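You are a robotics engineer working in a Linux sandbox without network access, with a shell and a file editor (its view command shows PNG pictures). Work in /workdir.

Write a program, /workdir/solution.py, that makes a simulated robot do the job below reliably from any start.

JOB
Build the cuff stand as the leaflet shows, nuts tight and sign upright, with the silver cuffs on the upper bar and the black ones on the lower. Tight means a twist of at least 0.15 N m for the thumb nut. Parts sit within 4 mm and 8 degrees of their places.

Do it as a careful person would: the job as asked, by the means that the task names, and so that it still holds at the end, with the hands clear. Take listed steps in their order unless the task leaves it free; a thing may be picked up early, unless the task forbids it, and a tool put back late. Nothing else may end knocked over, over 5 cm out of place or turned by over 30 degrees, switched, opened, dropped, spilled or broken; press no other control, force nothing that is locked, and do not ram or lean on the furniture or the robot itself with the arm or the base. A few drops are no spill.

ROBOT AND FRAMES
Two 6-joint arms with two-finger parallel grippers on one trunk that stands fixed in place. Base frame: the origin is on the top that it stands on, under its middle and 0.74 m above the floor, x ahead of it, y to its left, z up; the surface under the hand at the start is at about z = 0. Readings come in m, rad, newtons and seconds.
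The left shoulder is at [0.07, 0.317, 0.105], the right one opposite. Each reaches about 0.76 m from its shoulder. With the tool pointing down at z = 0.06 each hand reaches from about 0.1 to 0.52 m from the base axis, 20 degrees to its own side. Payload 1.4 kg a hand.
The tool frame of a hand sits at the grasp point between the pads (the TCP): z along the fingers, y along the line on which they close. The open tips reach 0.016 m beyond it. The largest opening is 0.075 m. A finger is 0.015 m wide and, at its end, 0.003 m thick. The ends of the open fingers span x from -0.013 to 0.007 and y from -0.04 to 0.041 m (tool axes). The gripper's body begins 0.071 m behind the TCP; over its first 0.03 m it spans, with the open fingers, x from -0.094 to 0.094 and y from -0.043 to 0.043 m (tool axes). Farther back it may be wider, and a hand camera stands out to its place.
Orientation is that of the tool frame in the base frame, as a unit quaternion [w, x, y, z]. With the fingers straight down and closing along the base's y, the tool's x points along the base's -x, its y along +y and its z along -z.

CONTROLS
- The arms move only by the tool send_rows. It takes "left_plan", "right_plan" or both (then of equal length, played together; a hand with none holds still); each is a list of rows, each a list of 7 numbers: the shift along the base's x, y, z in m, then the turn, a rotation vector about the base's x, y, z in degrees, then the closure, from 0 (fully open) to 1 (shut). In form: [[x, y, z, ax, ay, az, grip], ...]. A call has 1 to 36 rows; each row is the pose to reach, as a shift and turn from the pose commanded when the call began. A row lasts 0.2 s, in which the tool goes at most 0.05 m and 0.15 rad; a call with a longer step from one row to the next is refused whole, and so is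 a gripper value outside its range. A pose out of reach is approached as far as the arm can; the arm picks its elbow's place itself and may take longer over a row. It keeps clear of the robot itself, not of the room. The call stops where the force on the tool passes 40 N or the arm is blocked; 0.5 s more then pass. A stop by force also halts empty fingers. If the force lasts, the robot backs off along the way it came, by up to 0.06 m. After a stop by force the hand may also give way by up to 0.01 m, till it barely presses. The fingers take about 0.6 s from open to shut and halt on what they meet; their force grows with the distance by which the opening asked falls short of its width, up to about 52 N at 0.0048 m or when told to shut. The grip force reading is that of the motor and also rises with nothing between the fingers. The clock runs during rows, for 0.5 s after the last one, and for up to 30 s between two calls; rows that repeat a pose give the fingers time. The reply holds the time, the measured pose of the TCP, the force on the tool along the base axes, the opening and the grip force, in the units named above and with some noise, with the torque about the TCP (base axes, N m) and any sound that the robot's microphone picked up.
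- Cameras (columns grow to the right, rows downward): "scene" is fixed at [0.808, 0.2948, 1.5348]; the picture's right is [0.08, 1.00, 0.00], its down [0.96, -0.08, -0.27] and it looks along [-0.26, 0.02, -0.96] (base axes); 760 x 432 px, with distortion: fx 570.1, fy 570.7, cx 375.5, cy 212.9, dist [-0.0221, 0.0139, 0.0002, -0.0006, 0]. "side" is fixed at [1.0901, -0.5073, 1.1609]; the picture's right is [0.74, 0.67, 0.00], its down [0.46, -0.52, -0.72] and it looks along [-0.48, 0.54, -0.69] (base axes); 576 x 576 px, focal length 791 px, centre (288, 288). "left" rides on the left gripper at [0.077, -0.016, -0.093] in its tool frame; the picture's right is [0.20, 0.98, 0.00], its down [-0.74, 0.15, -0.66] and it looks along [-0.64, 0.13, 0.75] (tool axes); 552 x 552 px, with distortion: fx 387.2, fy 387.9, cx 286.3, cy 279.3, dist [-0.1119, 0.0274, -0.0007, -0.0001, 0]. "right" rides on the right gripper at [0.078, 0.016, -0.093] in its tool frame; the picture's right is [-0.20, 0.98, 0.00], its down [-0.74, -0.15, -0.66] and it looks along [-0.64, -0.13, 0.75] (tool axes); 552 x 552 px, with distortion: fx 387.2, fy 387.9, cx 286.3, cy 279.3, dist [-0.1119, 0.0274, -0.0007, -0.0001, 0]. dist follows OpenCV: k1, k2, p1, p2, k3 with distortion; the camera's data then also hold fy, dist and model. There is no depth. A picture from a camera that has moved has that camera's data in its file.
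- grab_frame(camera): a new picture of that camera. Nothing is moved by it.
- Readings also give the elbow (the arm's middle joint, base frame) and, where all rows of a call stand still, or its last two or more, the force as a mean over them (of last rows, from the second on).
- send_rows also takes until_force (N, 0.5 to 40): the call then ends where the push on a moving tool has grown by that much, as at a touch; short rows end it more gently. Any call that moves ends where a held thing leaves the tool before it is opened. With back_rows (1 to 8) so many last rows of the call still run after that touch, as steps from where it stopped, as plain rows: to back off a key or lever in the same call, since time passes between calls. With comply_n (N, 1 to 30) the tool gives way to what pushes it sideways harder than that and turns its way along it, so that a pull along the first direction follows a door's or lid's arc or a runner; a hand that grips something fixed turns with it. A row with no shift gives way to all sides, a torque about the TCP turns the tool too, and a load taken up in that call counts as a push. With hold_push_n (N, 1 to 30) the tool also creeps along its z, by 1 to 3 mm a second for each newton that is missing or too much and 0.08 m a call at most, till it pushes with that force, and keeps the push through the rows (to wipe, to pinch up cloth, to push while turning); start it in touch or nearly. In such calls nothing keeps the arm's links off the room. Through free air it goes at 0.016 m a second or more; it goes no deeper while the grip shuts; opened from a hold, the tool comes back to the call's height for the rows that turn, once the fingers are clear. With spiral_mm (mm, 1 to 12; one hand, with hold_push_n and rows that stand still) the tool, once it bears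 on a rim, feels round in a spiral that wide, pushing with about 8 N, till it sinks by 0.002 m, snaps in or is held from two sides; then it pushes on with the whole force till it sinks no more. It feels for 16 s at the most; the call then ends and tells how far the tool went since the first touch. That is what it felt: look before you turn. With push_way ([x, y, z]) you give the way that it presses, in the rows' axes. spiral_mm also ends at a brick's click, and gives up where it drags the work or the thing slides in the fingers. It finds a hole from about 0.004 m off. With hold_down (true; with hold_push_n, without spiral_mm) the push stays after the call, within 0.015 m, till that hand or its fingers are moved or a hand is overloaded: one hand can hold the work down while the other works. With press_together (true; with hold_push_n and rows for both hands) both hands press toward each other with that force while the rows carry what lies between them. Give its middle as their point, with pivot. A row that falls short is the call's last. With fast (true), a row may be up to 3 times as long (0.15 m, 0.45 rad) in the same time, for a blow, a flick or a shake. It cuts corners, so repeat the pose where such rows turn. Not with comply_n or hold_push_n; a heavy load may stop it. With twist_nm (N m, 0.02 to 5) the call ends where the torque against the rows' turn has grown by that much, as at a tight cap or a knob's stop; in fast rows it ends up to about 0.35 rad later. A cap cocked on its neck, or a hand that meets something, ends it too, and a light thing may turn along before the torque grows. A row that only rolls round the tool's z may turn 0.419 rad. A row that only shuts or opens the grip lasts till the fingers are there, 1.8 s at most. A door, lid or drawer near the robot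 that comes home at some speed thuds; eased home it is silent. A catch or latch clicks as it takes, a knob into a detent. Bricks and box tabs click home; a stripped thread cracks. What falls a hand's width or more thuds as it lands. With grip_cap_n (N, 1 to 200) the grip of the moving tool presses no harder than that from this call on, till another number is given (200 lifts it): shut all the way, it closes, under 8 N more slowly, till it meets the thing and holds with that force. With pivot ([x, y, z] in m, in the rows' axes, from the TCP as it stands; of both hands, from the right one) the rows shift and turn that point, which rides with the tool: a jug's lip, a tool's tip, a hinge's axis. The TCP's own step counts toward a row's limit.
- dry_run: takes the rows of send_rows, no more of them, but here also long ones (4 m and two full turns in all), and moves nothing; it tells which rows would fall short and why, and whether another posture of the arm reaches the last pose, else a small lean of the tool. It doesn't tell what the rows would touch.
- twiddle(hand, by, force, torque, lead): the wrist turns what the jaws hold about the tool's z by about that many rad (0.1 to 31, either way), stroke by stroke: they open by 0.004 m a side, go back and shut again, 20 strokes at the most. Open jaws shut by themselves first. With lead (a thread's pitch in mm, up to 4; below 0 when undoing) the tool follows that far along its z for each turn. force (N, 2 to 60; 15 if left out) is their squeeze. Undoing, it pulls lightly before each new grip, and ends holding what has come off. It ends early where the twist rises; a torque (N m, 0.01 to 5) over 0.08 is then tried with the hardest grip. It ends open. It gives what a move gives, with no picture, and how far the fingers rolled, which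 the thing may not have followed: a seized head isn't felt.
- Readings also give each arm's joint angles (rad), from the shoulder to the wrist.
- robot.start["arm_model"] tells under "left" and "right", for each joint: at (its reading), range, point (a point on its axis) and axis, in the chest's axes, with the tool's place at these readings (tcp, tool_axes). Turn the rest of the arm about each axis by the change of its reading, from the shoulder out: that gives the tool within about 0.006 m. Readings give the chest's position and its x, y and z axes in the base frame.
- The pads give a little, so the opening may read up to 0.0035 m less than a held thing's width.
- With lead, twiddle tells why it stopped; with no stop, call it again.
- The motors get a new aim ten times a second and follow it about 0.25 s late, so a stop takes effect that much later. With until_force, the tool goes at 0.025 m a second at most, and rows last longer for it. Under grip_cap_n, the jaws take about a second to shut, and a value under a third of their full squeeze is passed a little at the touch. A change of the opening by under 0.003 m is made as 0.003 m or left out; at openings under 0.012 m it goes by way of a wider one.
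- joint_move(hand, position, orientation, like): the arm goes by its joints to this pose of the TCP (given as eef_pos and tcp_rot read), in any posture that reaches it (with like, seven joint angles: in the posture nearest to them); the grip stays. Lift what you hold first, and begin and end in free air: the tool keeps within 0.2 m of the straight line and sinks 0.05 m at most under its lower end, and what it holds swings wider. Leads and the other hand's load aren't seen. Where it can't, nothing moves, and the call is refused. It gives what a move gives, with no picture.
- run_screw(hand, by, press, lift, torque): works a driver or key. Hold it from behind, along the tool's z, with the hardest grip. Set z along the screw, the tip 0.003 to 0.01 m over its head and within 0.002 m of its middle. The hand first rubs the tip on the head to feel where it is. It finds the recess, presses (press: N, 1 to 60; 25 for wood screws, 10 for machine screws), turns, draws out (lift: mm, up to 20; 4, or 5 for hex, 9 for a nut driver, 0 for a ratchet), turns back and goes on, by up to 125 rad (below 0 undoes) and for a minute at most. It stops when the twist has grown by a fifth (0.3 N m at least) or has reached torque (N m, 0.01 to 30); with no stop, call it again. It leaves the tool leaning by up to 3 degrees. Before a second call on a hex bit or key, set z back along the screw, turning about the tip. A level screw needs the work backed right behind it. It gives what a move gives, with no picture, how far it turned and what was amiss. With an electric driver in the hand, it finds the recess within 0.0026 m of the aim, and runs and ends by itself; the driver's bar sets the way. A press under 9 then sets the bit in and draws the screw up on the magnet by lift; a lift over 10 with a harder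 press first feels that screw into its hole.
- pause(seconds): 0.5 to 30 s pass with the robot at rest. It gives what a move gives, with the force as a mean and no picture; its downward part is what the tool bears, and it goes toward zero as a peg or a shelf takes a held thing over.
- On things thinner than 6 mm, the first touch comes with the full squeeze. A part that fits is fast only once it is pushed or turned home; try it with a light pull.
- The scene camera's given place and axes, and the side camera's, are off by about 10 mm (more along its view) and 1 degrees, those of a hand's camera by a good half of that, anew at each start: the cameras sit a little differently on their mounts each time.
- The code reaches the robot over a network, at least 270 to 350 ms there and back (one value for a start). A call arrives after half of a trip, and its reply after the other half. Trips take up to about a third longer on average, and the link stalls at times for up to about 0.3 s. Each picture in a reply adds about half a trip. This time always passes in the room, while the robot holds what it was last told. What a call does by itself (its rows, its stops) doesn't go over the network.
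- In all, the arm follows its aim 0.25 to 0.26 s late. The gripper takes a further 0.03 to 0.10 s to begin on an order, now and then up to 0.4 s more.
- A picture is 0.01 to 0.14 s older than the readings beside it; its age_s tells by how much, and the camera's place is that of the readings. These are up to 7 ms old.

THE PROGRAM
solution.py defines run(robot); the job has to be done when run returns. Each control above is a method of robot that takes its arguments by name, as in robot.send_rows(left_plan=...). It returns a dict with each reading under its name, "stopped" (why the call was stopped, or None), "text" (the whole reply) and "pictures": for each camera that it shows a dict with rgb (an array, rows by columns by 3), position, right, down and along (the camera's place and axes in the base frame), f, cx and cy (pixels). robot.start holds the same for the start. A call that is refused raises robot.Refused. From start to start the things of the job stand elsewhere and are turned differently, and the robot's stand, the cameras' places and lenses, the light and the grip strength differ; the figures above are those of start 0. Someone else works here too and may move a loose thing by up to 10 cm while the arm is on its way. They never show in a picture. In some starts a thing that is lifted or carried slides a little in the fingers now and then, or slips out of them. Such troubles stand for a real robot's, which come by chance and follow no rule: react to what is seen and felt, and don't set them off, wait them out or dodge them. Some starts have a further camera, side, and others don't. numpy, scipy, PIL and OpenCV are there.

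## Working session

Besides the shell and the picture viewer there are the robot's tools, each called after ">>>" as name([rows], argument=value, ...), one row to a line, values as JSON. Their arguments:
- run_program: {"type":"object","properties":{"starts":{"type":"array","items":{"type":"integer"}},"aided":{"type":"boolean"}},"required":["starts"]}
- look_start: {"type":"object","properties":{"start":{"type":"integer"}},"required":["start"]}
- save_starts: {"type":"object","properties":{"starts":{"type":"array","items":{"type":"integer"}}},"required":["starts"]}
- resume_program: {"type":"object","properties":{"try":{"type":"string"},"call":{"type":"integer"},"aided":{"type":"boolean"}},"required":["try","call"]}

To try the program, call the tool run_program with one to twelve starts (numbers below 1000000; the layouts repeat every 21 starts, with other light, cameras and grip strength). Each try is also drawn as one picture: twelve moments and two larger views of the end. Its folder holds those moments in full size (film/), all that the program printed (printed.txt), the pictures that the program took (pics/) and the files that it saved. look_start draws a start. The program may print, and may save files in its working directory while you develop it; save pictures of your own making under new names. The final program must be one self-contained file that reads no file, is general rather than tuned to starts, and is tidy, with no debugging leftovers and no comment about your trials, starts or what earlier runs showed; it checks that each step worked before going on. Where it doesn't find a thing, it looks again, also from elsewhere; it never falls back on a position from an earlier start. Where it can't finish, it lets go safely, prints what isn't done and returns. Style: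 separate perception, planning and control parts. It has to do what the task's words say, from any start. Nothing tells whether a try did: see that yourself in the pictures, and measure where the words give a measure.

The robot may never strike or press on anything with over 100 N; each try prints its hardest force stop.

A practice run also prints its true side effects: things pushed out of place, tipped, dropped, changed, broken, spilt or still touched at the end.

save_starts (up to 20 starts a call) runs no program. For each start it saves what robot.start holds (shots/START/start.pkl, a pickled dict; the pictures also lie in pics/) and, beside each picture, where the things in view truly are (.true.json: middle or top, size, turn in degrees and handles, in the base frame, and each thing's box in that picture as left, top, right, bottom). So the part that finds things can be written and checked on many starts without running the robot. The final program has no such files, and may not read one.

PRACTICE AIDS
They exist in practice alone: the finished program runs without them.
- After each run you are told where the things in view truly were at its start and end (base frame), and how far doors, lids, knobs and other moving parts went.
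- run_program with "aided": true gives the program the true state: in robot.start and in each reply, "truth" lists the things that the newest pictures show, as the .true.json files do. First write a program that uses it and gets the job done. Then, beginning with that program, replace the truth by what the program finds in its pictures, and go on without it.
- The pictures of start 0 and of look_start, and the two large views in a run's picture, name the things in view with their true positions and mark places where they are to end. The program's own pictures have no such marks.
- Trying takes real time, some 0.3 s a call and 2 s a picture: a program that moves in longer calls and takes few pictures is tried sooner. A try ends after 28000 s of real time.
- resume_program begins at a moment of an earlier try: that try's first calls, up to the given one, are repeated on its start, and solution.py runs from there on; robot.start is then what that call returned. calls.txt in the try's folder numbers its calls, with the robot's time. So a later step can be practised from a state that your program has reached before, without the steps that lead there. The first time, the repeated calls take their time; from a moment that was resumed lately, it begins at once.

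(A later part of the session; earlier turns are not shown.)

View /workdir/dev/m.png

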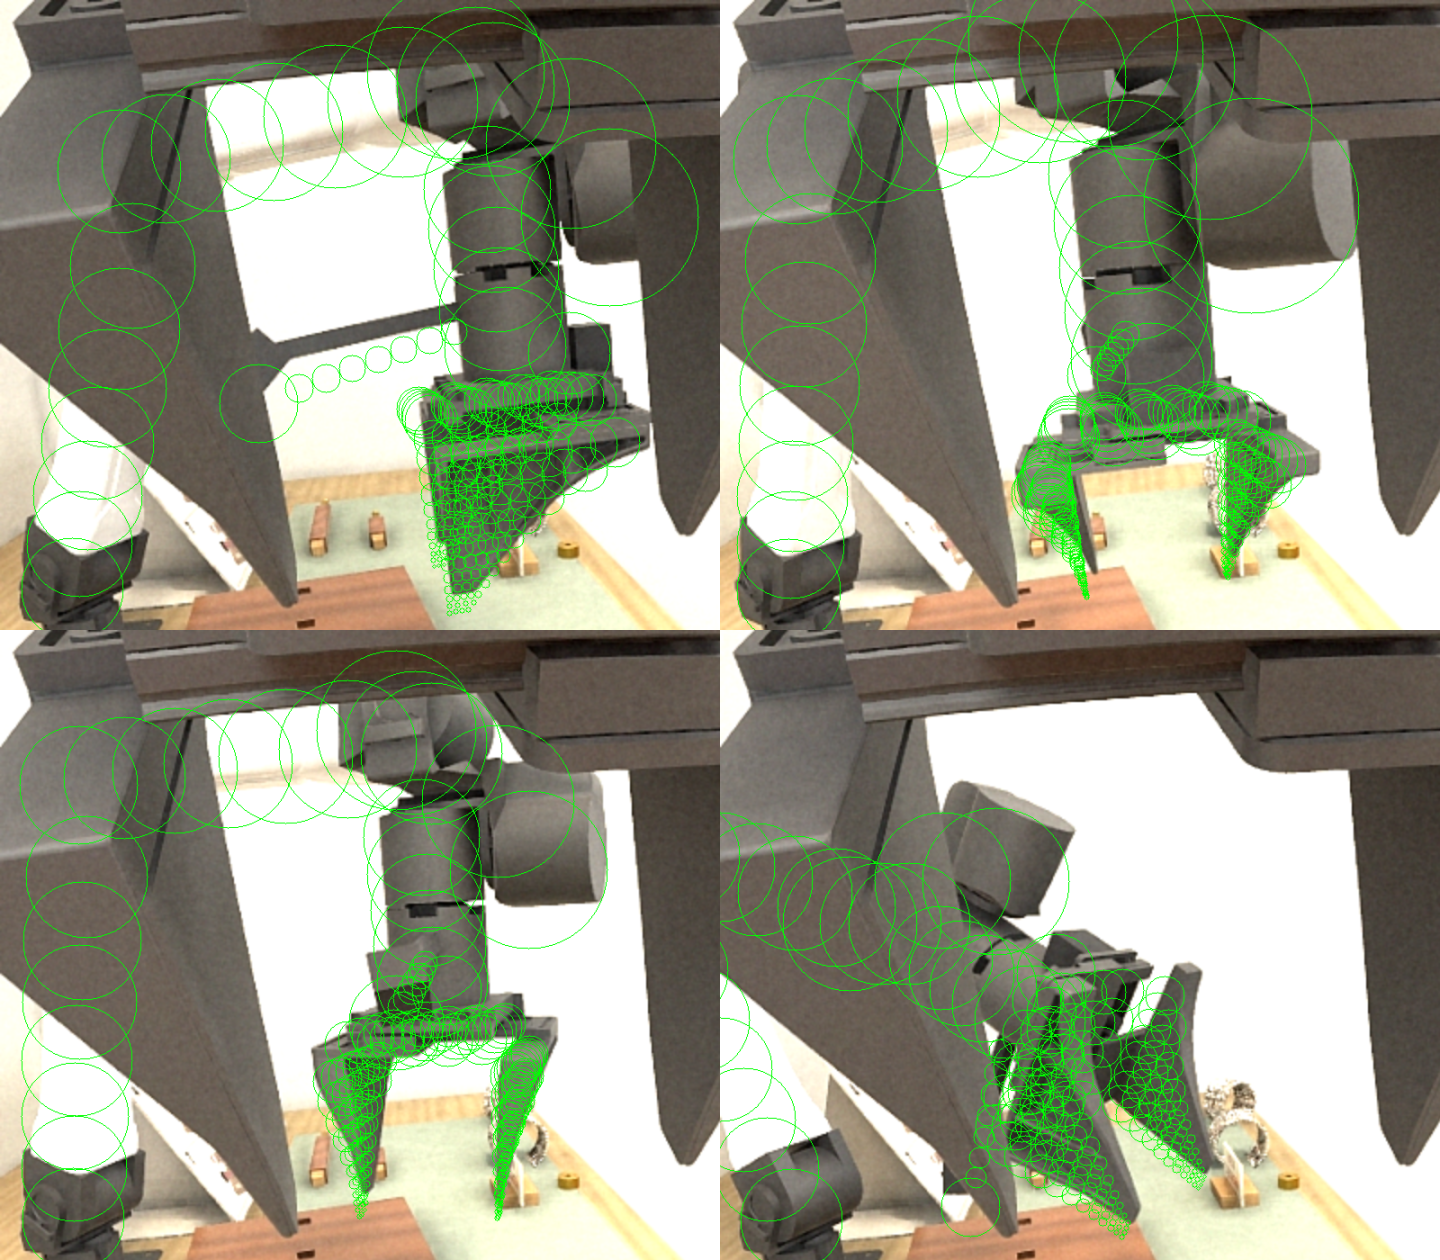

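```bash
cd /workdir; ls; ls src dev runs; wc -l src/*
```

```text
dev
pics
runs
shots
solution.py
src
start0
dev:
base12.pkl
base19.pkl
base3.pkl
cam.py
dims.py
feas.py
gen_cal.py
kin.py
lib0.py
m.png
m0.png
m1.png
mont.py
t1.py
t2.py
t3.py
t4.py
t5.py
t6.py
t7.py
truth.py
views.py
ws.py

runs:
002_start1
004_start0
005_start0
006_start0
007_start12
007_start19
007_start3

src:
a_geometry.py
b_arm.py
c_vision.py
  199 src/a_geometry.py
  144 src/b_arm.py
  219 src/c_vision.py
  562 total
```

```bash
cd /workdir; cat src/a_geometry.py src/b_arm.py
```

```text
import itertools

import cv2
import numpy as np
from scipy.spatial import ConvexHull
from scipy.spatial.transform import Rotation

MM = 0.001
DEG = np.pi / 180
X, Y, Z = np.eye(3)


# ----------------------------------------------------------------------------------------------
# Geometry: poses are 4 x 4 matrices, small motions are (shift, rotation vector) in a pose's axes
# ----------------------------------------------------------------------------------------------

def unit(v):
    v = np.asarray(v, float)
    return v / np.maximum(np.linalg.norm(v, axis=-1, keepdims=True), 1e-12)


def wrap(angle, period=2 * np.pi):
    return (angle + period / 2) % period - period / 2


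def pose(at=(0, 0, 0), axes=None):
    T = np.eye(4)
    T[:3, 3] = at
    if axes is not None:
        T[:3, :3] = axes
    return T


def shift(x=0.0, y=0.0, z=0.0):
    return pose((x, y, z))


def turn(axis, angle):
    return pose(axes=cv2.Rodrigues(np.asarray(axis, float) * angle)[0])


def inverse(T):
    return pose(-T[:3, :3].T @ T[:3, 3], T[:3, :3].T)


def carry(T, points):
    return np.asarray(points) @ T[:3, :3].T + T[:3, 3]


def rotation_vector(R):
    v = np.array([R[2, 1] - R[1, 2], R[0, 2] - R[2, 0], R[1, 0] - R[0, 1]]) / 2
    sine, cosine = np.linalg.norm(v), (np.trace(R) - 1) / 2
    if cosine < -0.9:
        return Rotation.from_matrix(R).as_rotvec()
    return v * (np.arctan2(sine, cosine) / sine if sine > 1e-9 else 1.0)


def nudged(T, motion):
    return T @ pose(motion[:3], cv2.Rodrigues(np.array(motion[3:6], float))[0])


def motion_between(A, B):
    """The small motion m for which nudged(A, m) is B."""
    D = inverse(A) @ B
    return np.r_[D[:3, 3], rotation_vector(D[:3, :3])]


def blend(A, B, share):
    return nudged(A, share * motion_between(A, B))


def apart(A, B):
    """Distance and angle between two poses."""
    m = motion_between(A, B)
    return np.linalg.norm(m[:3]), np.linalg.norm(m[3:])


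def heading(v):
    return np.arctan2(v[1], v[0])


def lean(T):
    """Angle between a pose's z and the vertical."""
    return np.arccos(np.clip(T[2, 2], -1, 1))


def spread(shifts, turns):
    """Covariance of a small motion from its standard deviations in mm and degrees."""
    return np.diag(np.r_[np.broadcast_to(shifts, 3) * MM, np.broadcast_to(turns, 3) * DEG] ** 2)


class Solid:
    """A convex piece, with its face planes and its edges."""

    def __init__(self, corners, round_about=None):
        self.corners, self.round_about = np.asarray(corners, float), round_about
        hull = ConvexHull(self.corners)
        _, first = np.unique(np.round(hull.equations * [1, 1, 1, 10], 4) + 0.0, axis=0, return_index=True)
        self.planes = hull.equations[first]
        self.centre = (self.corners.min(0) + self.corners.max(0)) / 2
        self.half = np.ptp(self.corners, axis=0) / 2
        self.radius = np.linalg.norm(self.corners - self.centre, axis=1).max()
        self.edges = []
        for i, (facet, neighbours) in enumerate(zip(hull.simplices, hull.neighbors)):
            for k, j in enumerate(neighbours):
                a, b = hull.equations[i, :3], hull.equations[j, :3]
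                if i < j and a @ b < 0.9999:
                    self.edges.append((*self.corners[np.delete(facet, k)], a, b))

    def distance(self, points):
        """Distance from the box or cylinder around the piece; negative inside."""
        off = np.abs(points - self.centre)
        if self.round_about is None:
            beyond = off - self.half
        else:
            i, j, k = np.roll([0, 1, 2], -self.round_about)
            beyond = np.stack([off[..., i] - self.half[i], np.hypot(off[..., j], off[..., k]) - self.half[j]], -1)
        return np.linalg.norm(np.maximum(beyond, 0), axis=-1) + np.minimum(beyond.max(-1), 0)

    def blocks(self, points, eye, margin):
        """Whether the sight lines from the points to the eye pass through the piece."""
        start = points @ self.planes[:, :3].T + self.planes[:, 3] - margin
        slope = self.planes[:, :3] @ eye + self.planes[:, 3] - margin - start
        cross = -start / np.where(np.abs(slope) < 1e-12, 1e-12, slope)
        enter = np.where(slope < 0, cross, 0).max(1)
        leave = np.where(slope >= 0, cross, 1).min(1)
        return enter < leave


def box(xs, ys, zs):
    """A box from its ranges in mm; a single number is a width about zero."""
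    ranges = [(-r / 2, r / 2) if np.isscalar(r) else r for r in (xs, ys, zs)]
    return Solid(np.array(list(itertools.product(*ranges))) * MM)


def prism(sides, levels, axis=2):
    """A regular prism or cone from (place along the axis, width across flats) pairs in mm."""
    angles = (np.arange(sides) + 0.5) * 2 * np.pi / sides
    grow = 0.5 / np.cos(np.pi / sides) if sides == 4 else 0.5
    corners = [(grow * w * np.cos(a), grow * w * np.sin(a), h) for h, w in levels for a in angles]
    return Solid(np.roll(np.array(corners), axis - 2, axis=1) * MM, axis if sides > 4 else None)


def outline(corners, normal, closed=True):
    """Edges drawn on a face, such as the rim of a hole, from corners in mm."""
    corners, normal = np.array(corners, float) * MM, np.array(normal, float)
    pairs = zip(corners, np.roll(corners, -1, 0)) if closed else zip(corners, corners[1:])
    return [(a, b, normal, normal) for a, b in pairs]


def rectangle(x, y, width, depth, z, up=1):
    corners = [(x + i * width / 2, y + j * depth / 2, z) for i, j in ((-1, -1), (1, -1), (1, 1), (-1, 1))]
    return outline(corners, up * Z)


def circle(diameter, z, up=1):
    angles = np.arange(16) * np.pi / 8
    return outline([(diameter / 2 * np.cos(a), diameter / 2 * np.sin(a), z) for a in angles], up * Z)


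class Shape:
    """Convex pieces, with points along their edges (to match pictures) and on their faces."""

    def __init__(self, solids, marks=(), spacing=2.0, edges=None, bare=False):
        self.solids, self.bare = list(solids), bare
        edges = [e for s in self.solids for e in s.edges] if edges is None else edges
        rows = []
        for a, b, left, right in [*edges, *marks]:
            length = np.linalg.norm(b - a)
            count = max(1, round(length / (spacing * MM)))
            for share in (np.arange(count) + 0.5) / count:
                rows.append(np.r_[a + share * (b - a), (b - a) / length, left, right])
        self.points, self.tangents, self.left, self.right = np.split(np.array(rows), 4, axis=1)
        bend = (self.left * self.right).sum(1)
        self.sharp = (bend < 0.85) | (bend > 0.99999)
        self.corners = np.vstack([s.corners for s in self.solids])
        self.radius = np.linalg.norm(self.corners, axis=1).max()

    def distance(self, points):
        return np.min([s.distance(points) for s in self.solids], axis=0)

    def blocks(self, points, eye, margin):
        hidden = np.zeros(len(points), bool)
        rays = unit(points - eye)
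        for solid in self.solids:
            near = np.linalg.norm(np.cross(rays, solid.centre - eye), axis=1) < solid.radius + 2 * abs(margin)
            if near.any():
                hidden[near] |= solid.blocks(points[near], eye, margin)
        return hidden

    def seen_from(self, eye):
        """Indices of the edge points that show from there."""
        rays = unit(eye - self.points)
        left, right = (rays * self.left).sum(1), (rays * self.right).sum(1)
        shown = np.flatnonzero(np.where(self.sharp, np.maximum(left, right) > 0.03, left * right < 0))
        if self.bare:
            return shown
        starts = self.points[shown] + rays[shown] * 0.6 * MM
        return shown[~self.blocks(starts, eye, -0.05 * MM)]
from a_geometry import *  # dev


# ----------------------------------------------------------------------------------------------
# The left arm: kinematics, its errors, and the room that it takes up
# ----------------------------------------------------------------------------------------------

CAMERA_MOUNT = pose((0.0776, -0.0162, -0.0935), Rotation.from_matrix(
    [[0.2037, -0.7385, -0.6427], [0.9790, 0.1536, 0.1337], [0.0, -0.6565, 0.7543]]).as_matrix())
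FULL_OPENING = 0.075
FINGER_TIP = 0.015


class Arm:
    """Closed-form kinematics, measured off the robot's arm model. Works on stacks of postures."""

    def __init__(self, model, chest):
        self.joints = [i for i, axis in enumerate(model['axis']) if np.linalg.norm(axis) > 0.5]
        self.limits = np.array(model['range'])[self.joints]
        square = np.array([0, 0, 1, 0, 1, 0]) * np.pi / 2
        T, points = pose(), []
        for i, angle in zip(self.joints, square):
            point = np.add(model['point'][i], chest)
            points.append(carry(T, point))
            T = T @ pose(point) @ turn(unit(model['axis'][i]), angle - model['at'][i]) @ pose(-point)
        tcp = carry(T, np.add(model['tcp'], chest))
        self.foot = points[0] * [1, 1, 0]
        self.shoulder = (points[1] - self.foot)[[0, 2]]
        self.upper = points[2][2] - points[1][2]
        self.fore = (points[3] - points[2])[[0, 2]]
        self.wrist = points[4][0] - points[3][0]
        self.tool = np.array([points[5][2] - tcp[2], 0, tcp[0] - points[4][0]])

    def chain(self, q):
        """Tool poses, and the shoulder, elbow, forearm ends, wrist centre and the wrist's axes."""
        q = np.asarray(q, float)
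        q1, q2, q3, q4, q5, q6 = np.moveaxis(q[..., None], -2, 0)
        out, side = np.cos(q1) * X - np.sin(q1) * Y, np.sin(q1) * X + np.cos(q1) * Y

        def pitched(angle):
            return np.cos(angle) * out - np.sin(angle) * Z, np.sin(angle) * out + np.cos(angle) * Z

        shoulder = self.foot + self.shoulder[0] * out + self.shoulder[1] * Z
        elbow = shoulder + self.upper * pitched(q2)[1]
        ahead, up = pitched(q2 + q3 - np.pi / 2)
        knuckle = elbow + self.fore[1] * up
        bend = knuckle + self.fore[0] * ahead
        ahead, up = pitched(q2 + q3 + q4 - np.pi / 2)
        centre = bend + self.wrist * ahead
        z, across = np.sin(q5) * ahead - np.cos(q5) * side, np.cos(q5) * ahead + np.sin(q5) * side
        x, y = -np.cos(q6) * up - np.sin(q6) * across, np.cos(q6) * across - np.sin(q6) * up
        T = np.zeros(q.shape[:-1] + (4, 4))
        T[..., :3, :] = np.stack([x, y, z, centre + self.tool[0] * x + self.tool[2] * z], axis=-1)
        T[..., 3, 3] = 1
        return T, (shoulder, elbow, knuckle, bend, centre, side, up)

    def forward(self, q):
        return self.chain(q)[0]

    def backward(self, T):
        """Postures for tool poses, not held to the joints' limits; NaN where out of reach."""
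        x, _, z, at = np.moveaxis(np.asarray(T)[..., :3, :], -1, 0)
        centre = at - self.tool[0] * x - self.tool[2] * z - self.foot
        q1 = -np.arctan2(centre[..., 1], centre[..., 0])
        cos, sin = np.cos(q1)[..., None], np.sin(q1)[..., None]
        out, side = cos * X - sin * Y, sin * X + cos * Y
        q5 = np.arccos(np.clip(-(z * side).sum(-1), -1, 1))
        pitch = np.arctan2(-z[..., 2], (z * out).sum(-1))
        up = np.sin(pitch)[..., None] * out + np.cos(pitch)[..., None] * Z
        q6 = np.arctan2((x * np.cross(z, up)).sum(-1), -(x * up).sum(-1))
        far = (centre * out).sum(-1) - self.shoulder[0] - self.wrist * np.cos(pitch)
        high = centre[..., 2] - self.shoulder[1] + self.wrist * np.sin(pitch)
        fore = np.linalg.norm(self.fore)
        cosine = (far ** 2 + high ** 2 - self.upper ** 2 - fore ** 2) / (2 * self.upper * fore)
        fold = np.where(np.abs(cosine) < 1, np.arccos(np.clip(cosine, -1, 1)), np.nan)
        q2 = np.arctan2(far, high) - np.arctan2(fore * np.sin(fold), self.upper + fore * np.cos(fold))
        q3 = fold + np.arctan2(self.fore[1], self.fore[0])
        return np.stack([q1, q2, q3, pitch - q2 - q3 + np.pi / 2, q5, q6], axis=-1)

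    def weight_torques(self, q, load):
        """Rough torque of gravity on each joint (N m), with a load (kg) at the fingers."""
        T, (shoulder, elbow, knuckle, bend, centre, side, up) = self.chain(q)
        z, tcp = T[..., :3, 2], T[..., :3, 3]
        masses = [(1, (shoulder + elbow) / 2, 1.4), (2, (knuckle + bend) / 2, 1.0), (3, (bend + centre) / 2, 0.45),
                  (5, centre + 0.045 * z + 0.002 * T[..., :3, 0], 0.95), (5, tcp, load)]
        joints = [(shoulder, 0 * side), (shoulder, side), (elbow, side), (bend, side), (centre, up), (centre, -z)]
        return np.stack([sum(9.81 * mass * (axis * np.cross(Z, at - point)).sum(-1)
                             for link, at, mass in masses if link >= j)
                         for j, (point, axis) in enumerate(joints)], axis=-1)

    def room(self, q):
        """Least distance of any joint from the end of its useful range (rad); negative if beyond."""
        low = np.maximum(self.limits[:, 0], [-1.9, -0.85, 0.42, -1.5, 0.25, -3])
        high = np.minimum(self.limits[:, 1], [1.3, 2.0, 2.75, 2.0, 2.89, 3])
        return np.nan_to_num(np.minimum(q - low, high - q).min(-1), nan=-1.0)

    def link_balls(self, q):
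        """Centres and radii of balls that cover the upper arm, the forearm and the wrist."""
        _, (shoulder, elbow, knuckle, bend, centre, side, up) = self.chain(q)
        balls = [(shoulder + s * (elbow - shoulder), 0.04) for s in np.linspace(0, 1, 7)]
        balls += [(knuckle + s * (bend - knuckle), 0.038) for s in np.linspace(0, 1, 7)]
        balls += [(bend + k * 0.025 * side, 0.04) for k in (-1, 1)]
        balls += [(centre + 0.06 * up, 0.042), ((centre + bend) / 2 + 0.045 * up, 0.04)]
        return np.stack([b[0] for b in balls], axis=-2), np.array([b[1] for b in balls])


FINGER_SECTIONS = [(15, -4, 2.8), (0, -16.7, 5.0), (-13, -28.5, 7.6), (-34, -48, 16), (-47, -68, 21),
                   (-55, -94, 24), (-71, -94, 24)]
FINGER_FRONT = 7.3
FINGER_OUTLINE = [(7.54, 19.77, -42.93), (7.15, 7.57, -12.83), (7.0, 2.78, 15.02), (6.45, -0.06, 14.21),
                  (-4.03, -0.02, 14.27), (-16.54, -0.06, 0.16), (-47.84, 2.08, -34.42)]


def hand_shape(opening):
    """The hand as its own camera sees it; only the fingers' outline is matched to pictures."""
    solids, edges = [box((-85, 14), 130, (-95, -66))], []
    for sign in (-1, 1):
        def place(x, y, z):
            return np.array([x, sign * (opening / 2 / MM + y), z]) * MM

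        for sections in (FINGER_SECTIONS[:3], FINGER_SECTIONS[2:5], FINGER_SECTIONS[4:]):
            solids.append(Solid([place(x, y, z) for z, back, thick in sections
                                 for x in (FINGER_FRONT, back) for y in (0, thick)]))
        corners = np.array([place(*c) for c in FINGER_OUTLINE])
        for a, b in list(zip(corners, corners[1:]))[:6 if opening > (0.055 if sign < 0 else 0.03) else 2]:
            toward = unit(CAMERA_MOUNT[:3, 3] - a)
            edges.append((a + 0.1 * (b - a), b + 0.1 * (a - b), toward, toward))
    return Shape(solids), Shape(solids, edges=edges, spacing=1.5, bare=True)


def hand_balls(opening):
    """Centres (tool axes) and radii of balls that cover the hand; the fingers' come first."""
    balls = []
    levels, backs, thicks = np.array(FINGER_SECTIONS[::-1], float).T
    for z in (13.5, 10, 6, 1, -5, -12, -20, -29, -39, -50, -61):
        back, radius = np.interp(z, levels, backs), np.interp(z, levels, thicks) / 2
        for x in np.linspace(FINGER_FRONT - radius, back + radius, int((FINGER_FRONT - back) / (radius + 4)) + 2):
            balls += [(x, sign * (opening / 2 / MM + radius), z, radius) for sign in (-1, 1)]
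    fingers = len(balls)
    balls += [(x, y, -81, 13) for x in np.linspace(-76, 2, 5) for y in np.linspace(-36, 36, 5)]
    balls += [(-44, 0, z, 32) for z in range(-110, -200, -20)] + [(-78, 0, -103, 22)]
    balls += [(82, -17, -99, 19)] + [(82 - 100 * s, -17 + 13 * s, -99 - 22 * s, 7) for s in np.linspace(0.2, 1, 7)]
    balls = np.array(balls) * MM
    return balls[:, :3], balls[:, 3], fingers
```

```bash
cd /workdir; cat src/c_vision.py; cat dev/lib0.py; cat dev/truth.py
```

```text
from a_geometry import *  # dev


# ----------------------------------------------------------------------------------------------
# Perception: pictures, and matching a shape's edges to them
# ----------------------------------------------------------------------------------------------

def sample(image, pixels):
    """The image's values at fractional pixels."""
    flat = np.float32(pixels).reshape(-1, 2)
    count = len(flat)
    grid = np.resize(flat, (count // 1000 + 1, 1000, 2))
    values = cv2.remap(image, grid, None, cv2.INTER_LINEAR, borderMode=cv2.BORDER_REPLICATE)
    return values.reshape(-1, *image.shape[2:])[:count].reshape(*np.shape(pixels)[:-1], *image.shape[2:])


GAMMA = 2.2
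class Picture:
    DIRECTIONS = 12

    def __init__(self, data):
        self.rgb = np.float32(data['rgb'])
        self.size = np.array(self.rgb.shape[1::-1])
        self.focal = np.array([data['f'], data.get('fy', data['f'])])
        self.centre = np.array([data['cx'], data['cy']])
        self.lens = np.array(data.get('dist', np.zeros(5)), float)
        axes = np.array([data['right'], data['down'], data['along']]).T
        self.given_pose = pose(data['position'], Rotation.from_matrix(axes).as_matrix())
        smooth = cv2.GaussianBlur(self.rgb, (0, 0), 0.8)
        red, green, blue = np.moveaxis(smooth, 2, 0)
        total = red + green + blue + 60
        self.tones = np.dstack([np.sqrt(total / 100), 3 * (red - green) / total,
                                1.5 * (red + green - 2 * blue) / total])
        self.slopes = [cv2.Scharr(self.tones, -1, 1 - k, k, scale=1 / 32) for k in (0, 1)]
        self.light = cv2.GaussianBlur((self.rgb / 255) ** GAMMA, (0, 0), 0.6)
        self.edge_maps = {}

    def project(self, points):
        """Pixels of points that are given in the camera's axes."""
        flat = points[..., :2] / np.maximum(points[..., 2:], 1e-3)
        x, y = flat[..., :1], flat[..., 1:]
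        k1, k2, p1, p2, k3 = self.lens
        r2 = np.minimum(x * x + y * y, 1.6)
        skew = np.clip(2 * (p1 * y + p2 * x), -0.01, 0.01)
        bent = flat * (1 + r2 * (k1 + r2 * (k2 + r2 * k3)) + skew) + r2 * np.array([p2, p1])
        return bent * self.focal + self.centre

    def rays(self, pixels):
        matrix = np.array([[self.focal[0], 0, self.centre[0]], [0, self.focal[1], self.centre[1]], [0, 0, 1]])
        flat = cv2.undistortPoints(np.reshape(pixels, (-1, 1, 2)).astype(float), matrix, self.lens)[:, 0]
        return np.c_[flat, np.ones(len(flat))]

    def contains(self, pixels, border=4):
        return ((pixels > border) & (pixels < self.size - 1 - border)).all(-1)

    def edge_map(self, reach):
        """For each edge direction, how near (within about reach pixels) a clear edge is: 0 to 1."""
        if reach not in self.edge_maps:
            if reach == 1:
                maps = self._thin_edges()
            else:
                maps = self.edge_map(reach // 2)
                kernel = cv2.getStructuringElement(cv2.MORPH_ELLIPSE, (reach // 2 * 2 + 1,) * 2)
                maps = [cv2.blur(cv2.dilate(m, kernel), kernel.shape) for m in maps]
            self.edge_maps[reach] = np.array(maps)
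        return self.edge_maps[reach]

    def _thin_edges(self):
        gx, gy = self.slopes
        along, across = (gx * gx - gy * gy).sum(2), 2 * (gx * gy).sum(2)
        strength = np.sqrt(np.hypot(along, across))
        angle = np.arctan2(across, along) / 2
        grid, step = np.float32(np.mgrid[:self.size[1], :self.size[0]][::-1]), (np.cos(angle), np.sin(angle))
        beside = [cv2.remap(strength, *(grid + k * np.array(step)), cv2.INTER_LINEAR) for k in (-1, 1)]
        floor = np.median(strength)
        clear = np.maximum(strength - 1.5 * floor, 0)
        clear = clear / (clear + 0.015) * (strength >= np.maximum(*beside))
        maps = [clear * np.maximum(np.cos(2 * (angle - k * np.pi / self.DIRECTIONS)), 0) ** 4
                for k in range(self.DIRECTIONS)]
        return [np.minimum(2 * cv2.GaussianBlur(np.float32(m), (0, 0), 0.9), 1) for m in maps]

    def edges_across(self, pixels, normals, reach):
        """Offset along each normal to the likeliest edge, and that edge's clearness from 0 to 1."""
        steps = np.arange(-reach - 1, reach + 1.01, 0.5)
        tangents = normals[:, ::-1] * [1, -1]
        line = pixels[:, None] + steps[:, None] * normals[:, None]
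        gx, gy = (np.mean([sample(g, line + k * tangents[:, None]) for k in (-1.2, 0, 1.2)], axis=0)
                  for g in self.slopes)
        across = np.linalg.norm(gx * normals[:, :1, None] + gy * normals[:, 1:, None], axis=2)
        along = np.linalg.norm(gx * tangents[:, :1, None] + gy * tangents[:, 1:, None], axis=2)
        before, middle, after = across[:, :-2], across[:, 1:-1], across[:, 2:]
        clear = np.maximum(middle - 1.5 * along[:, 1:-1] - 0.003, 0) * ((middle >= before) & (middle > after))
        clear = clear / (clear + 0.015)
        best = (clear * np.exp(-0.5 * (steps[1:-1] / (0.7 * reach)) ** 2)).argmax(1)
        return self._settle(pixels, normals, tangents, steps[best + 1]), clear[np.arange(len(best)), best]

    def _settle(self, pixels, normals, tangents, offsets):
        """Moves each offset to where the light changes fastest; blur does not shift that place."""
        steps = np.arange(-2.5, 2.6, 0.5)
        line = pixels[:, None] + (offsets[:, None] + steps)[..., None] * normals[:, None]
        light = np.mean([sample(self.light, line + k * tangents[:, None]) for k in (-1.2, 0, 1.2)], axis=0)
        change = np.linalg.norm(light[:, 2:] - light[:, :-2], axis=2)
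        change = np.maximum(change - 0.6 * change[:, 2:-2].max(1, keepdims=True), 0) + 1e-9
        return offsets + change @ steps[1:-1] / change.sum(1)


class Sight:
    """The edge points of a shape that show in a picture when the shape is at T (camera's axes)."""

    def __init__(self, picture, shape, T, screens):
        self.picture = picture
        shown = shape.seen_from(inverse(T)[:3, 3])
        points = carry(T, shape.points[shown])
        keep = (points[:, 2] > 0.02) & picture.contains(picture.project(points))
        for screen, S, margin in screens:
            back = inverse(S)
            keep[keep] = ~screen.blocks(carry(back, points[keep]), back[:3, 3], margin)
        self.points, self.tangents = shape.points[shown[keep]], shape.tangents[shown[keep]]
        self.move(T)

    def move(self, T):
        """Pixels, edge normals and the pixels' change with a small motion of the shape."""
        project = self.picture.project
        points = carry(T, self.points)
        self.pixels = project(points)
        gain = np.stack([(project(points + 1e-5 * axis) - self.pixels) / 1e-5 for axis in T[:3, :3].T], axis=2)
        along = np.einsum('nij,nj->ni', gain, self.tangents)
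        self.normals = unit(along[:, ::-1] * [1, -1])
        self.weights = np.linalg.norm(along, axis=1) * points[:, 2] / self.picture.focal[0]
        self.gains = np.concatenate([gain, np.cross(self.points[:, None], gain)], axis=2)

    def doubt(self, covariance):
        """How many pixels the edges may be off."""
        return np.sqrt(np.einsum('nij,jk,nik->n', self.gains, covariance, self.gains).mean())


class Match:
    """A shape's pose in the camera's axes, what the picture tells about it, and how well it fits."""

    def __init__(self, T, information=None, share=0.0, count=0):
        self.T, self.share, self.count = T, share, count
        self.information = np.zeros((6, 6)) if information is None else information


def search_edges(picture, shape, T, covariance, screens, random):
    """Coarse search: the few poses within the covariance whose edges lie best on the picture's."""
    sight = Sight(picture, shape, T, screens)
    if len(sight.points) < 8 or sight.doubt(covariance) < 1.5:
        return [T]
    pick = random.permutation(len(sight.points))[:160]
    points, normals, weights = sight.points[pick], sight.normals[pick], sight.weights[pick]
    layer = np.round(np.arctan2(normals[:, 1], normals[:, 0]) / np.pi * picture.DIRECTIONS).astype(int)
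    layer %= picture.DIRECTIONS
    weights = weights / np.sqrt(np.bincount(layer // 2)[layer // 2])
    root = np.linalg.cholesky(covariance + 1e-14 * np.eye(6))
    doubt = sight.doubt(covariance)

    def scores(draws, reach):
        motions = draws @ root.T
        turned = np.einsum('kij,nj->kni', Rotation.from_rotvec(motions[:, 3:]).as_matrix(), points)
        pixels = picture.project(carry(T, turned + motions[:, None, :3]))
        u, v = np.moveaxis(np.clip(np.round(pixels), 0, picture.size - 1).astype(int), 2, 0)
        hits = np.where(picture.contains(pixels, 0), picture.edge_map(reach)[layer, v, u], 0.2)
        return hits @ weights / weights.sum() - 0.004 * (draws ** 2).sum(1)

    reaches = [r for r in (16, 8, 4, 2, 1) if r <= max(doubt / 1.5, 2)]
    draws = 1.3 * random.standard_normal((1500, 6))
    flat = sight.gains[pick].reshape(-1, 6) @ root
    for reach in reaches:
        stride = np.linalg.cholesky(np.linalg.inv(np.eye(6) * 3 + flat.T @ flat / len(pick) / (0.5 * reach) ** 2))
        for _ in range(3):
            best = distinct(draws[np.argsort(-scores(draws, reach))], flat[::8], 0.6 * reach, 20)
            draws = np.vstack([best, np.repeat(best, 25, 0) + random.standard_normal((25 * len(best), 6)) @ stride.T])
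    best = distinct(draws[np.argsort(-scores(draws, 1))], flat[::8], 2.0, 3)
    return [nudged(T, root @ draw) for draw in best]


def distinct(draws, gains, gap, count):
    """The first draws that differ from one another by gap pixels."""
    places = draws[:400] @ gains.T
    free, chosen = np.ones(len(places), bool), []
    while free.any() and len(chosen) < count:
        chosen.append(free.argmax())
        free &= ((places - places[chosen[-1]]) ** 2).mean(1) > gap ** 2
    return draws[chosen]


def refine_edges(picture, shape, T, expected, covariance, screens):
    """Fine fit of the edges, starting at T and held lightly to the expected pose."""
    prior = np.linalg.inv(covariance + 1e-14 * np.eye(6))
    for step, reach in enumerate((4, 3, 3, 2, 2, 2)):
        if step % 2 == 0:
            sight = Sight(picture, shape, T, screens)
            if len(sight.points) < 8:
                return Match(expected)
        offsets, clear = picture.edges_across(sight.pixels, sight.normals, reach)
        gains = np.einsum('ni,nij->nj', sight.normals, sight.gains)
        worth = sight.weights * min(1.0, 60 / sight.weights.sum()) / 0.6 ** 2
        motion, pull = np.zeros(6), prior @ motion_between(T, expected)
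        for _ in range(4):
            weights = worth * clear / (1 + ((offsets - gains @ motion) / (0.3 * reach)) ** 2) ** 2
            information = (gains.T * weights) @ gains
            motion = np.linalg.solve(information + prior, gains.T @ (weights * offsets) + pull)
        T = nudged(T, motion)
        sight.move(T)
    hits = np.minimum(clear / 0.4, 1) * np.exp(-0.5 * (offsets - gains @ motion) ** 2)
    return Match(T, information, hits @ sight.weights / sight.weights.sum(), len(hits))


def match_edges(picture, shape, expected, covariance, screens=()):
    random = np.random.default_rng(0)
    prior = np.linalg.inv(covariance + 1e-14 * np.eye(6))

    def merit(match):
        off = motion_between(expected, match.T)
        return match.share - 0.004 * off @ prior @ off

    starts = search_edges(picture, shape, expected, covariance, screens, random)
    return max((refine_edges(picture, shape, T, expected, covariance, screens) for T in starts), key=merit)
import numpy as np, time, pickle
from scipy.spatial.transform import Rotation as Rot
np.set_printoptions(precision=4,suppress=True,linewidth=160)
DOWN=np.diag([-1.,1,-1])
def Rz(d): return Rot.from_euler('z',d,degrees=True).as_matrix()
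def Ry(d): return Rot.from_euler('y',d,degrees=True).as_matrix()
def Rx(d): return Rot.from_euler('x',d,degrees=True).as_matrix()
def q2R(q): return Rot.from_quat([q[1],q[2],q[3],q[0]]).as_matrix()
def rv(R): return Rot.from_matrix(R).as_rotvec()
def vr(v): return Rot.from_rotvec(v).as_matrix()
class Arm:
    def __init__(s,m,chest):
        idx=[i for i in range(7) if np.linalg.norm(m['axis'][i])>0.5]
        s.idx=idx
        s.q0=np.array(m['at'])[idx]; s.lim=np.array(m['range'])[idx]
        s.p=np.array(m['point'])[idx]+chest; s.a=np.array(m['axis'])[idx]; s.a/=np.linalg.norm(s.a,axis=1)[:,None]
        s.t0=np.array(m['tcp'])+chest; s.R0=Rot.from_matrix(np.array(m['tool_axes']).T).as_matrix()
    def fk(s,q,full=False):
        R=np.eye(3);t=np.zeros(3);P=[];A=[]
        for i in range(6):
            P.append(R@s.p[i]+t);A.append(R@s.a[i])
            Ri=Rot.from_rotvec(s.a[i]*(q[i]-s.q0[i])).as_matrix()
            t=t+R@(s.p[i]-Ri@s.p[i]);R=R@Ri
        if full: return R@s.t0+t,R@s.R0,np.array(P),np.array(A)
        return R@s.t0+t,R@s.R0
    def ik(s,p,R,q,it=60):
        q=np.array(q,float)
        for _ in range(it):
            t,Rc,P,A=s.fk(q,True)
            e=np.r_[p-t,0.2*Rot.from_matrix(R@Rc.T).as_rotvec()]
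            if np.linalg.norm(e)<1e-5: break
            J=np.vstack([np.cross(A,t-P).T,0.2*A.T])
            dq=np.linalg.solve(J.T@J+1e-5*np.eye(6),J.T@e)
            dq*=min(1,0.4/np.abs(dq).max())
            q=np.clip(q+dq,s.lim[:,0],s.lim[:,1])
        return q,np.linalg.norm(e)
class Hand:
    def __init__(s,robot,side,model=None):
        s.robot=robot;s.side=side;st=robot.start
        s.arm=Arm((model or st['arm_model'])[side],np.array(st['chest position']))
        s.read(st); s.cp,s.cR=s.p.copy(),s.R.copy(); s.grip=0.
    def read(s,r):
        k=s.side+'_'; s.r=r
        s.q=np.array(r[k+'joint angles'])[s.arm.idx]; s.p=np.array(r[k+'eef_pos']); s.R=q2R(r[k+'tcp_rot'])
        s.F=np.array(r[k+'contact_force']); s.T=np.array(r[k+'torque']); s.w=r[k+'width']; s.gf=r[k+'grip_force']
    def send(s,poses,grip=None,**kw):
        if grip is not None: s.grip=grip
        for i in range(0,len(poses),36):
            ch=poses[i:i+36]
            rows=[[*map(float,p-s.cp),*map(float,np.degrees(rv(R@s.cR.T))),float(s.grip)] for p,R in ch]
            r=s.robot.send_rows(**{s.side+'_plan':rows},**kw); s.read(r); s.cp,s.cR=ch[-1]
            extra=[l for l in r['text'].split('\n') if not l.startswith(('left_','right_','chest','time')) and 'joints allow' not in l]
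            if extra: print('   !!',extra)
            if r['stopped']: break
        return r
    def line(s,p,R=None,step=0.03,ang=0.12,hold=0,**kw):
        R=s.cR if R is None else R; p=np.array(p,float); w=rv(R@s.cR.T)
        n=int(max(1,np.ceil(np.linalg.norm(p-s.cp)/step),np.ceil(np.linalg.norm(w)/ang)))
        P=[(s.cp+(p-s.cp)*i/n,vr(w*i/n)@s.cR) for i in range(1,n+1)]
        return s.send(P+[P[-1]]*hold,**kw)
    def goq(s,q,step=0.035,ang=0.13,**kw):
        q0,_=s.arm.ik(s.cp,s.cR,s.q); q=np.array(q); n=1
        while True:
            P=[s.arm.fk(q0+(q-q0)*i/n) for i in range(n+1)]
            if all(np.linalg.norm(a[0]-b[0])<step and np.linalg.norm(rv(a[1]@b[1].T))<ang for a,b in zip(P,P[1:])): break
            n+=1
        return s.send(P[1:],**kw)
    def gopose(s,p,R,seed=None,**kw):
        q,e=s.arm.ik(np.array(p,float),R,s.q if seed is None else seed)
        if e>1e-3: print('  ik err',e,p)
        return s.goq(q,**kw)
    def show(s,tag=''):
        print(tag,'t',s.r['time'],'p',s.p,'dp',(s.p-s.cp)*1000,'dR',np.degrees(rv(s.R@s.cR.T)).round(2),'F',s.F,'T',s.T,'w',s.w,s.gf,'q',s.q)
CP=np.array([0.077,-0.016,-0.093]); CR=np.array([[0.20,0.98,0],[-0.74,0.15,-0.66],[-0.64,0.13,0.75]])
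def viewpose(T,dist,yaw,tilt,uv=(0,-0.35),side='left'):
    R=Rz(yaw)@Ry(-tilt)@DOWN
    m=np.array([1,1,1.]) if side=='left' else np.array([1,-1,1.])
    d=np.array([uv[0],uv[1],1.]); d/=np.linalg.norm(d)
    return np.array(T)-R@(m*(CP+dist*(CR.T@d))),R
import json,glob,pickle,sys
import numpy as np
def things(s):
    out=[]
    for f in sorted(glob.glob(f'/workdir/shots/{s}/pics/*.true.json')):
        for t in json.load(open(f))['things']:
            if not any(o['name']==t['name'] and o['centre']==t['centre'] for o in out): out.append(t)
    return out
def start(s): return pickle.load(open(f'/workdir/shots/{s}/start.pkl','rb'))
if __name__=='__main__':
    for s in map(int,sys.argv[1:]):
        d=start(s)
        print('==',s,d['left_eef_pos'],d['right_eef_pos'],list(d['pictures']), d['pictures']['scene']['position'])
        for t in sorted(things(s),key=lambda t:t['name']):
            print('  ',t['name'],{k:v for k,v in t.items() if k not in('name','box')})
```

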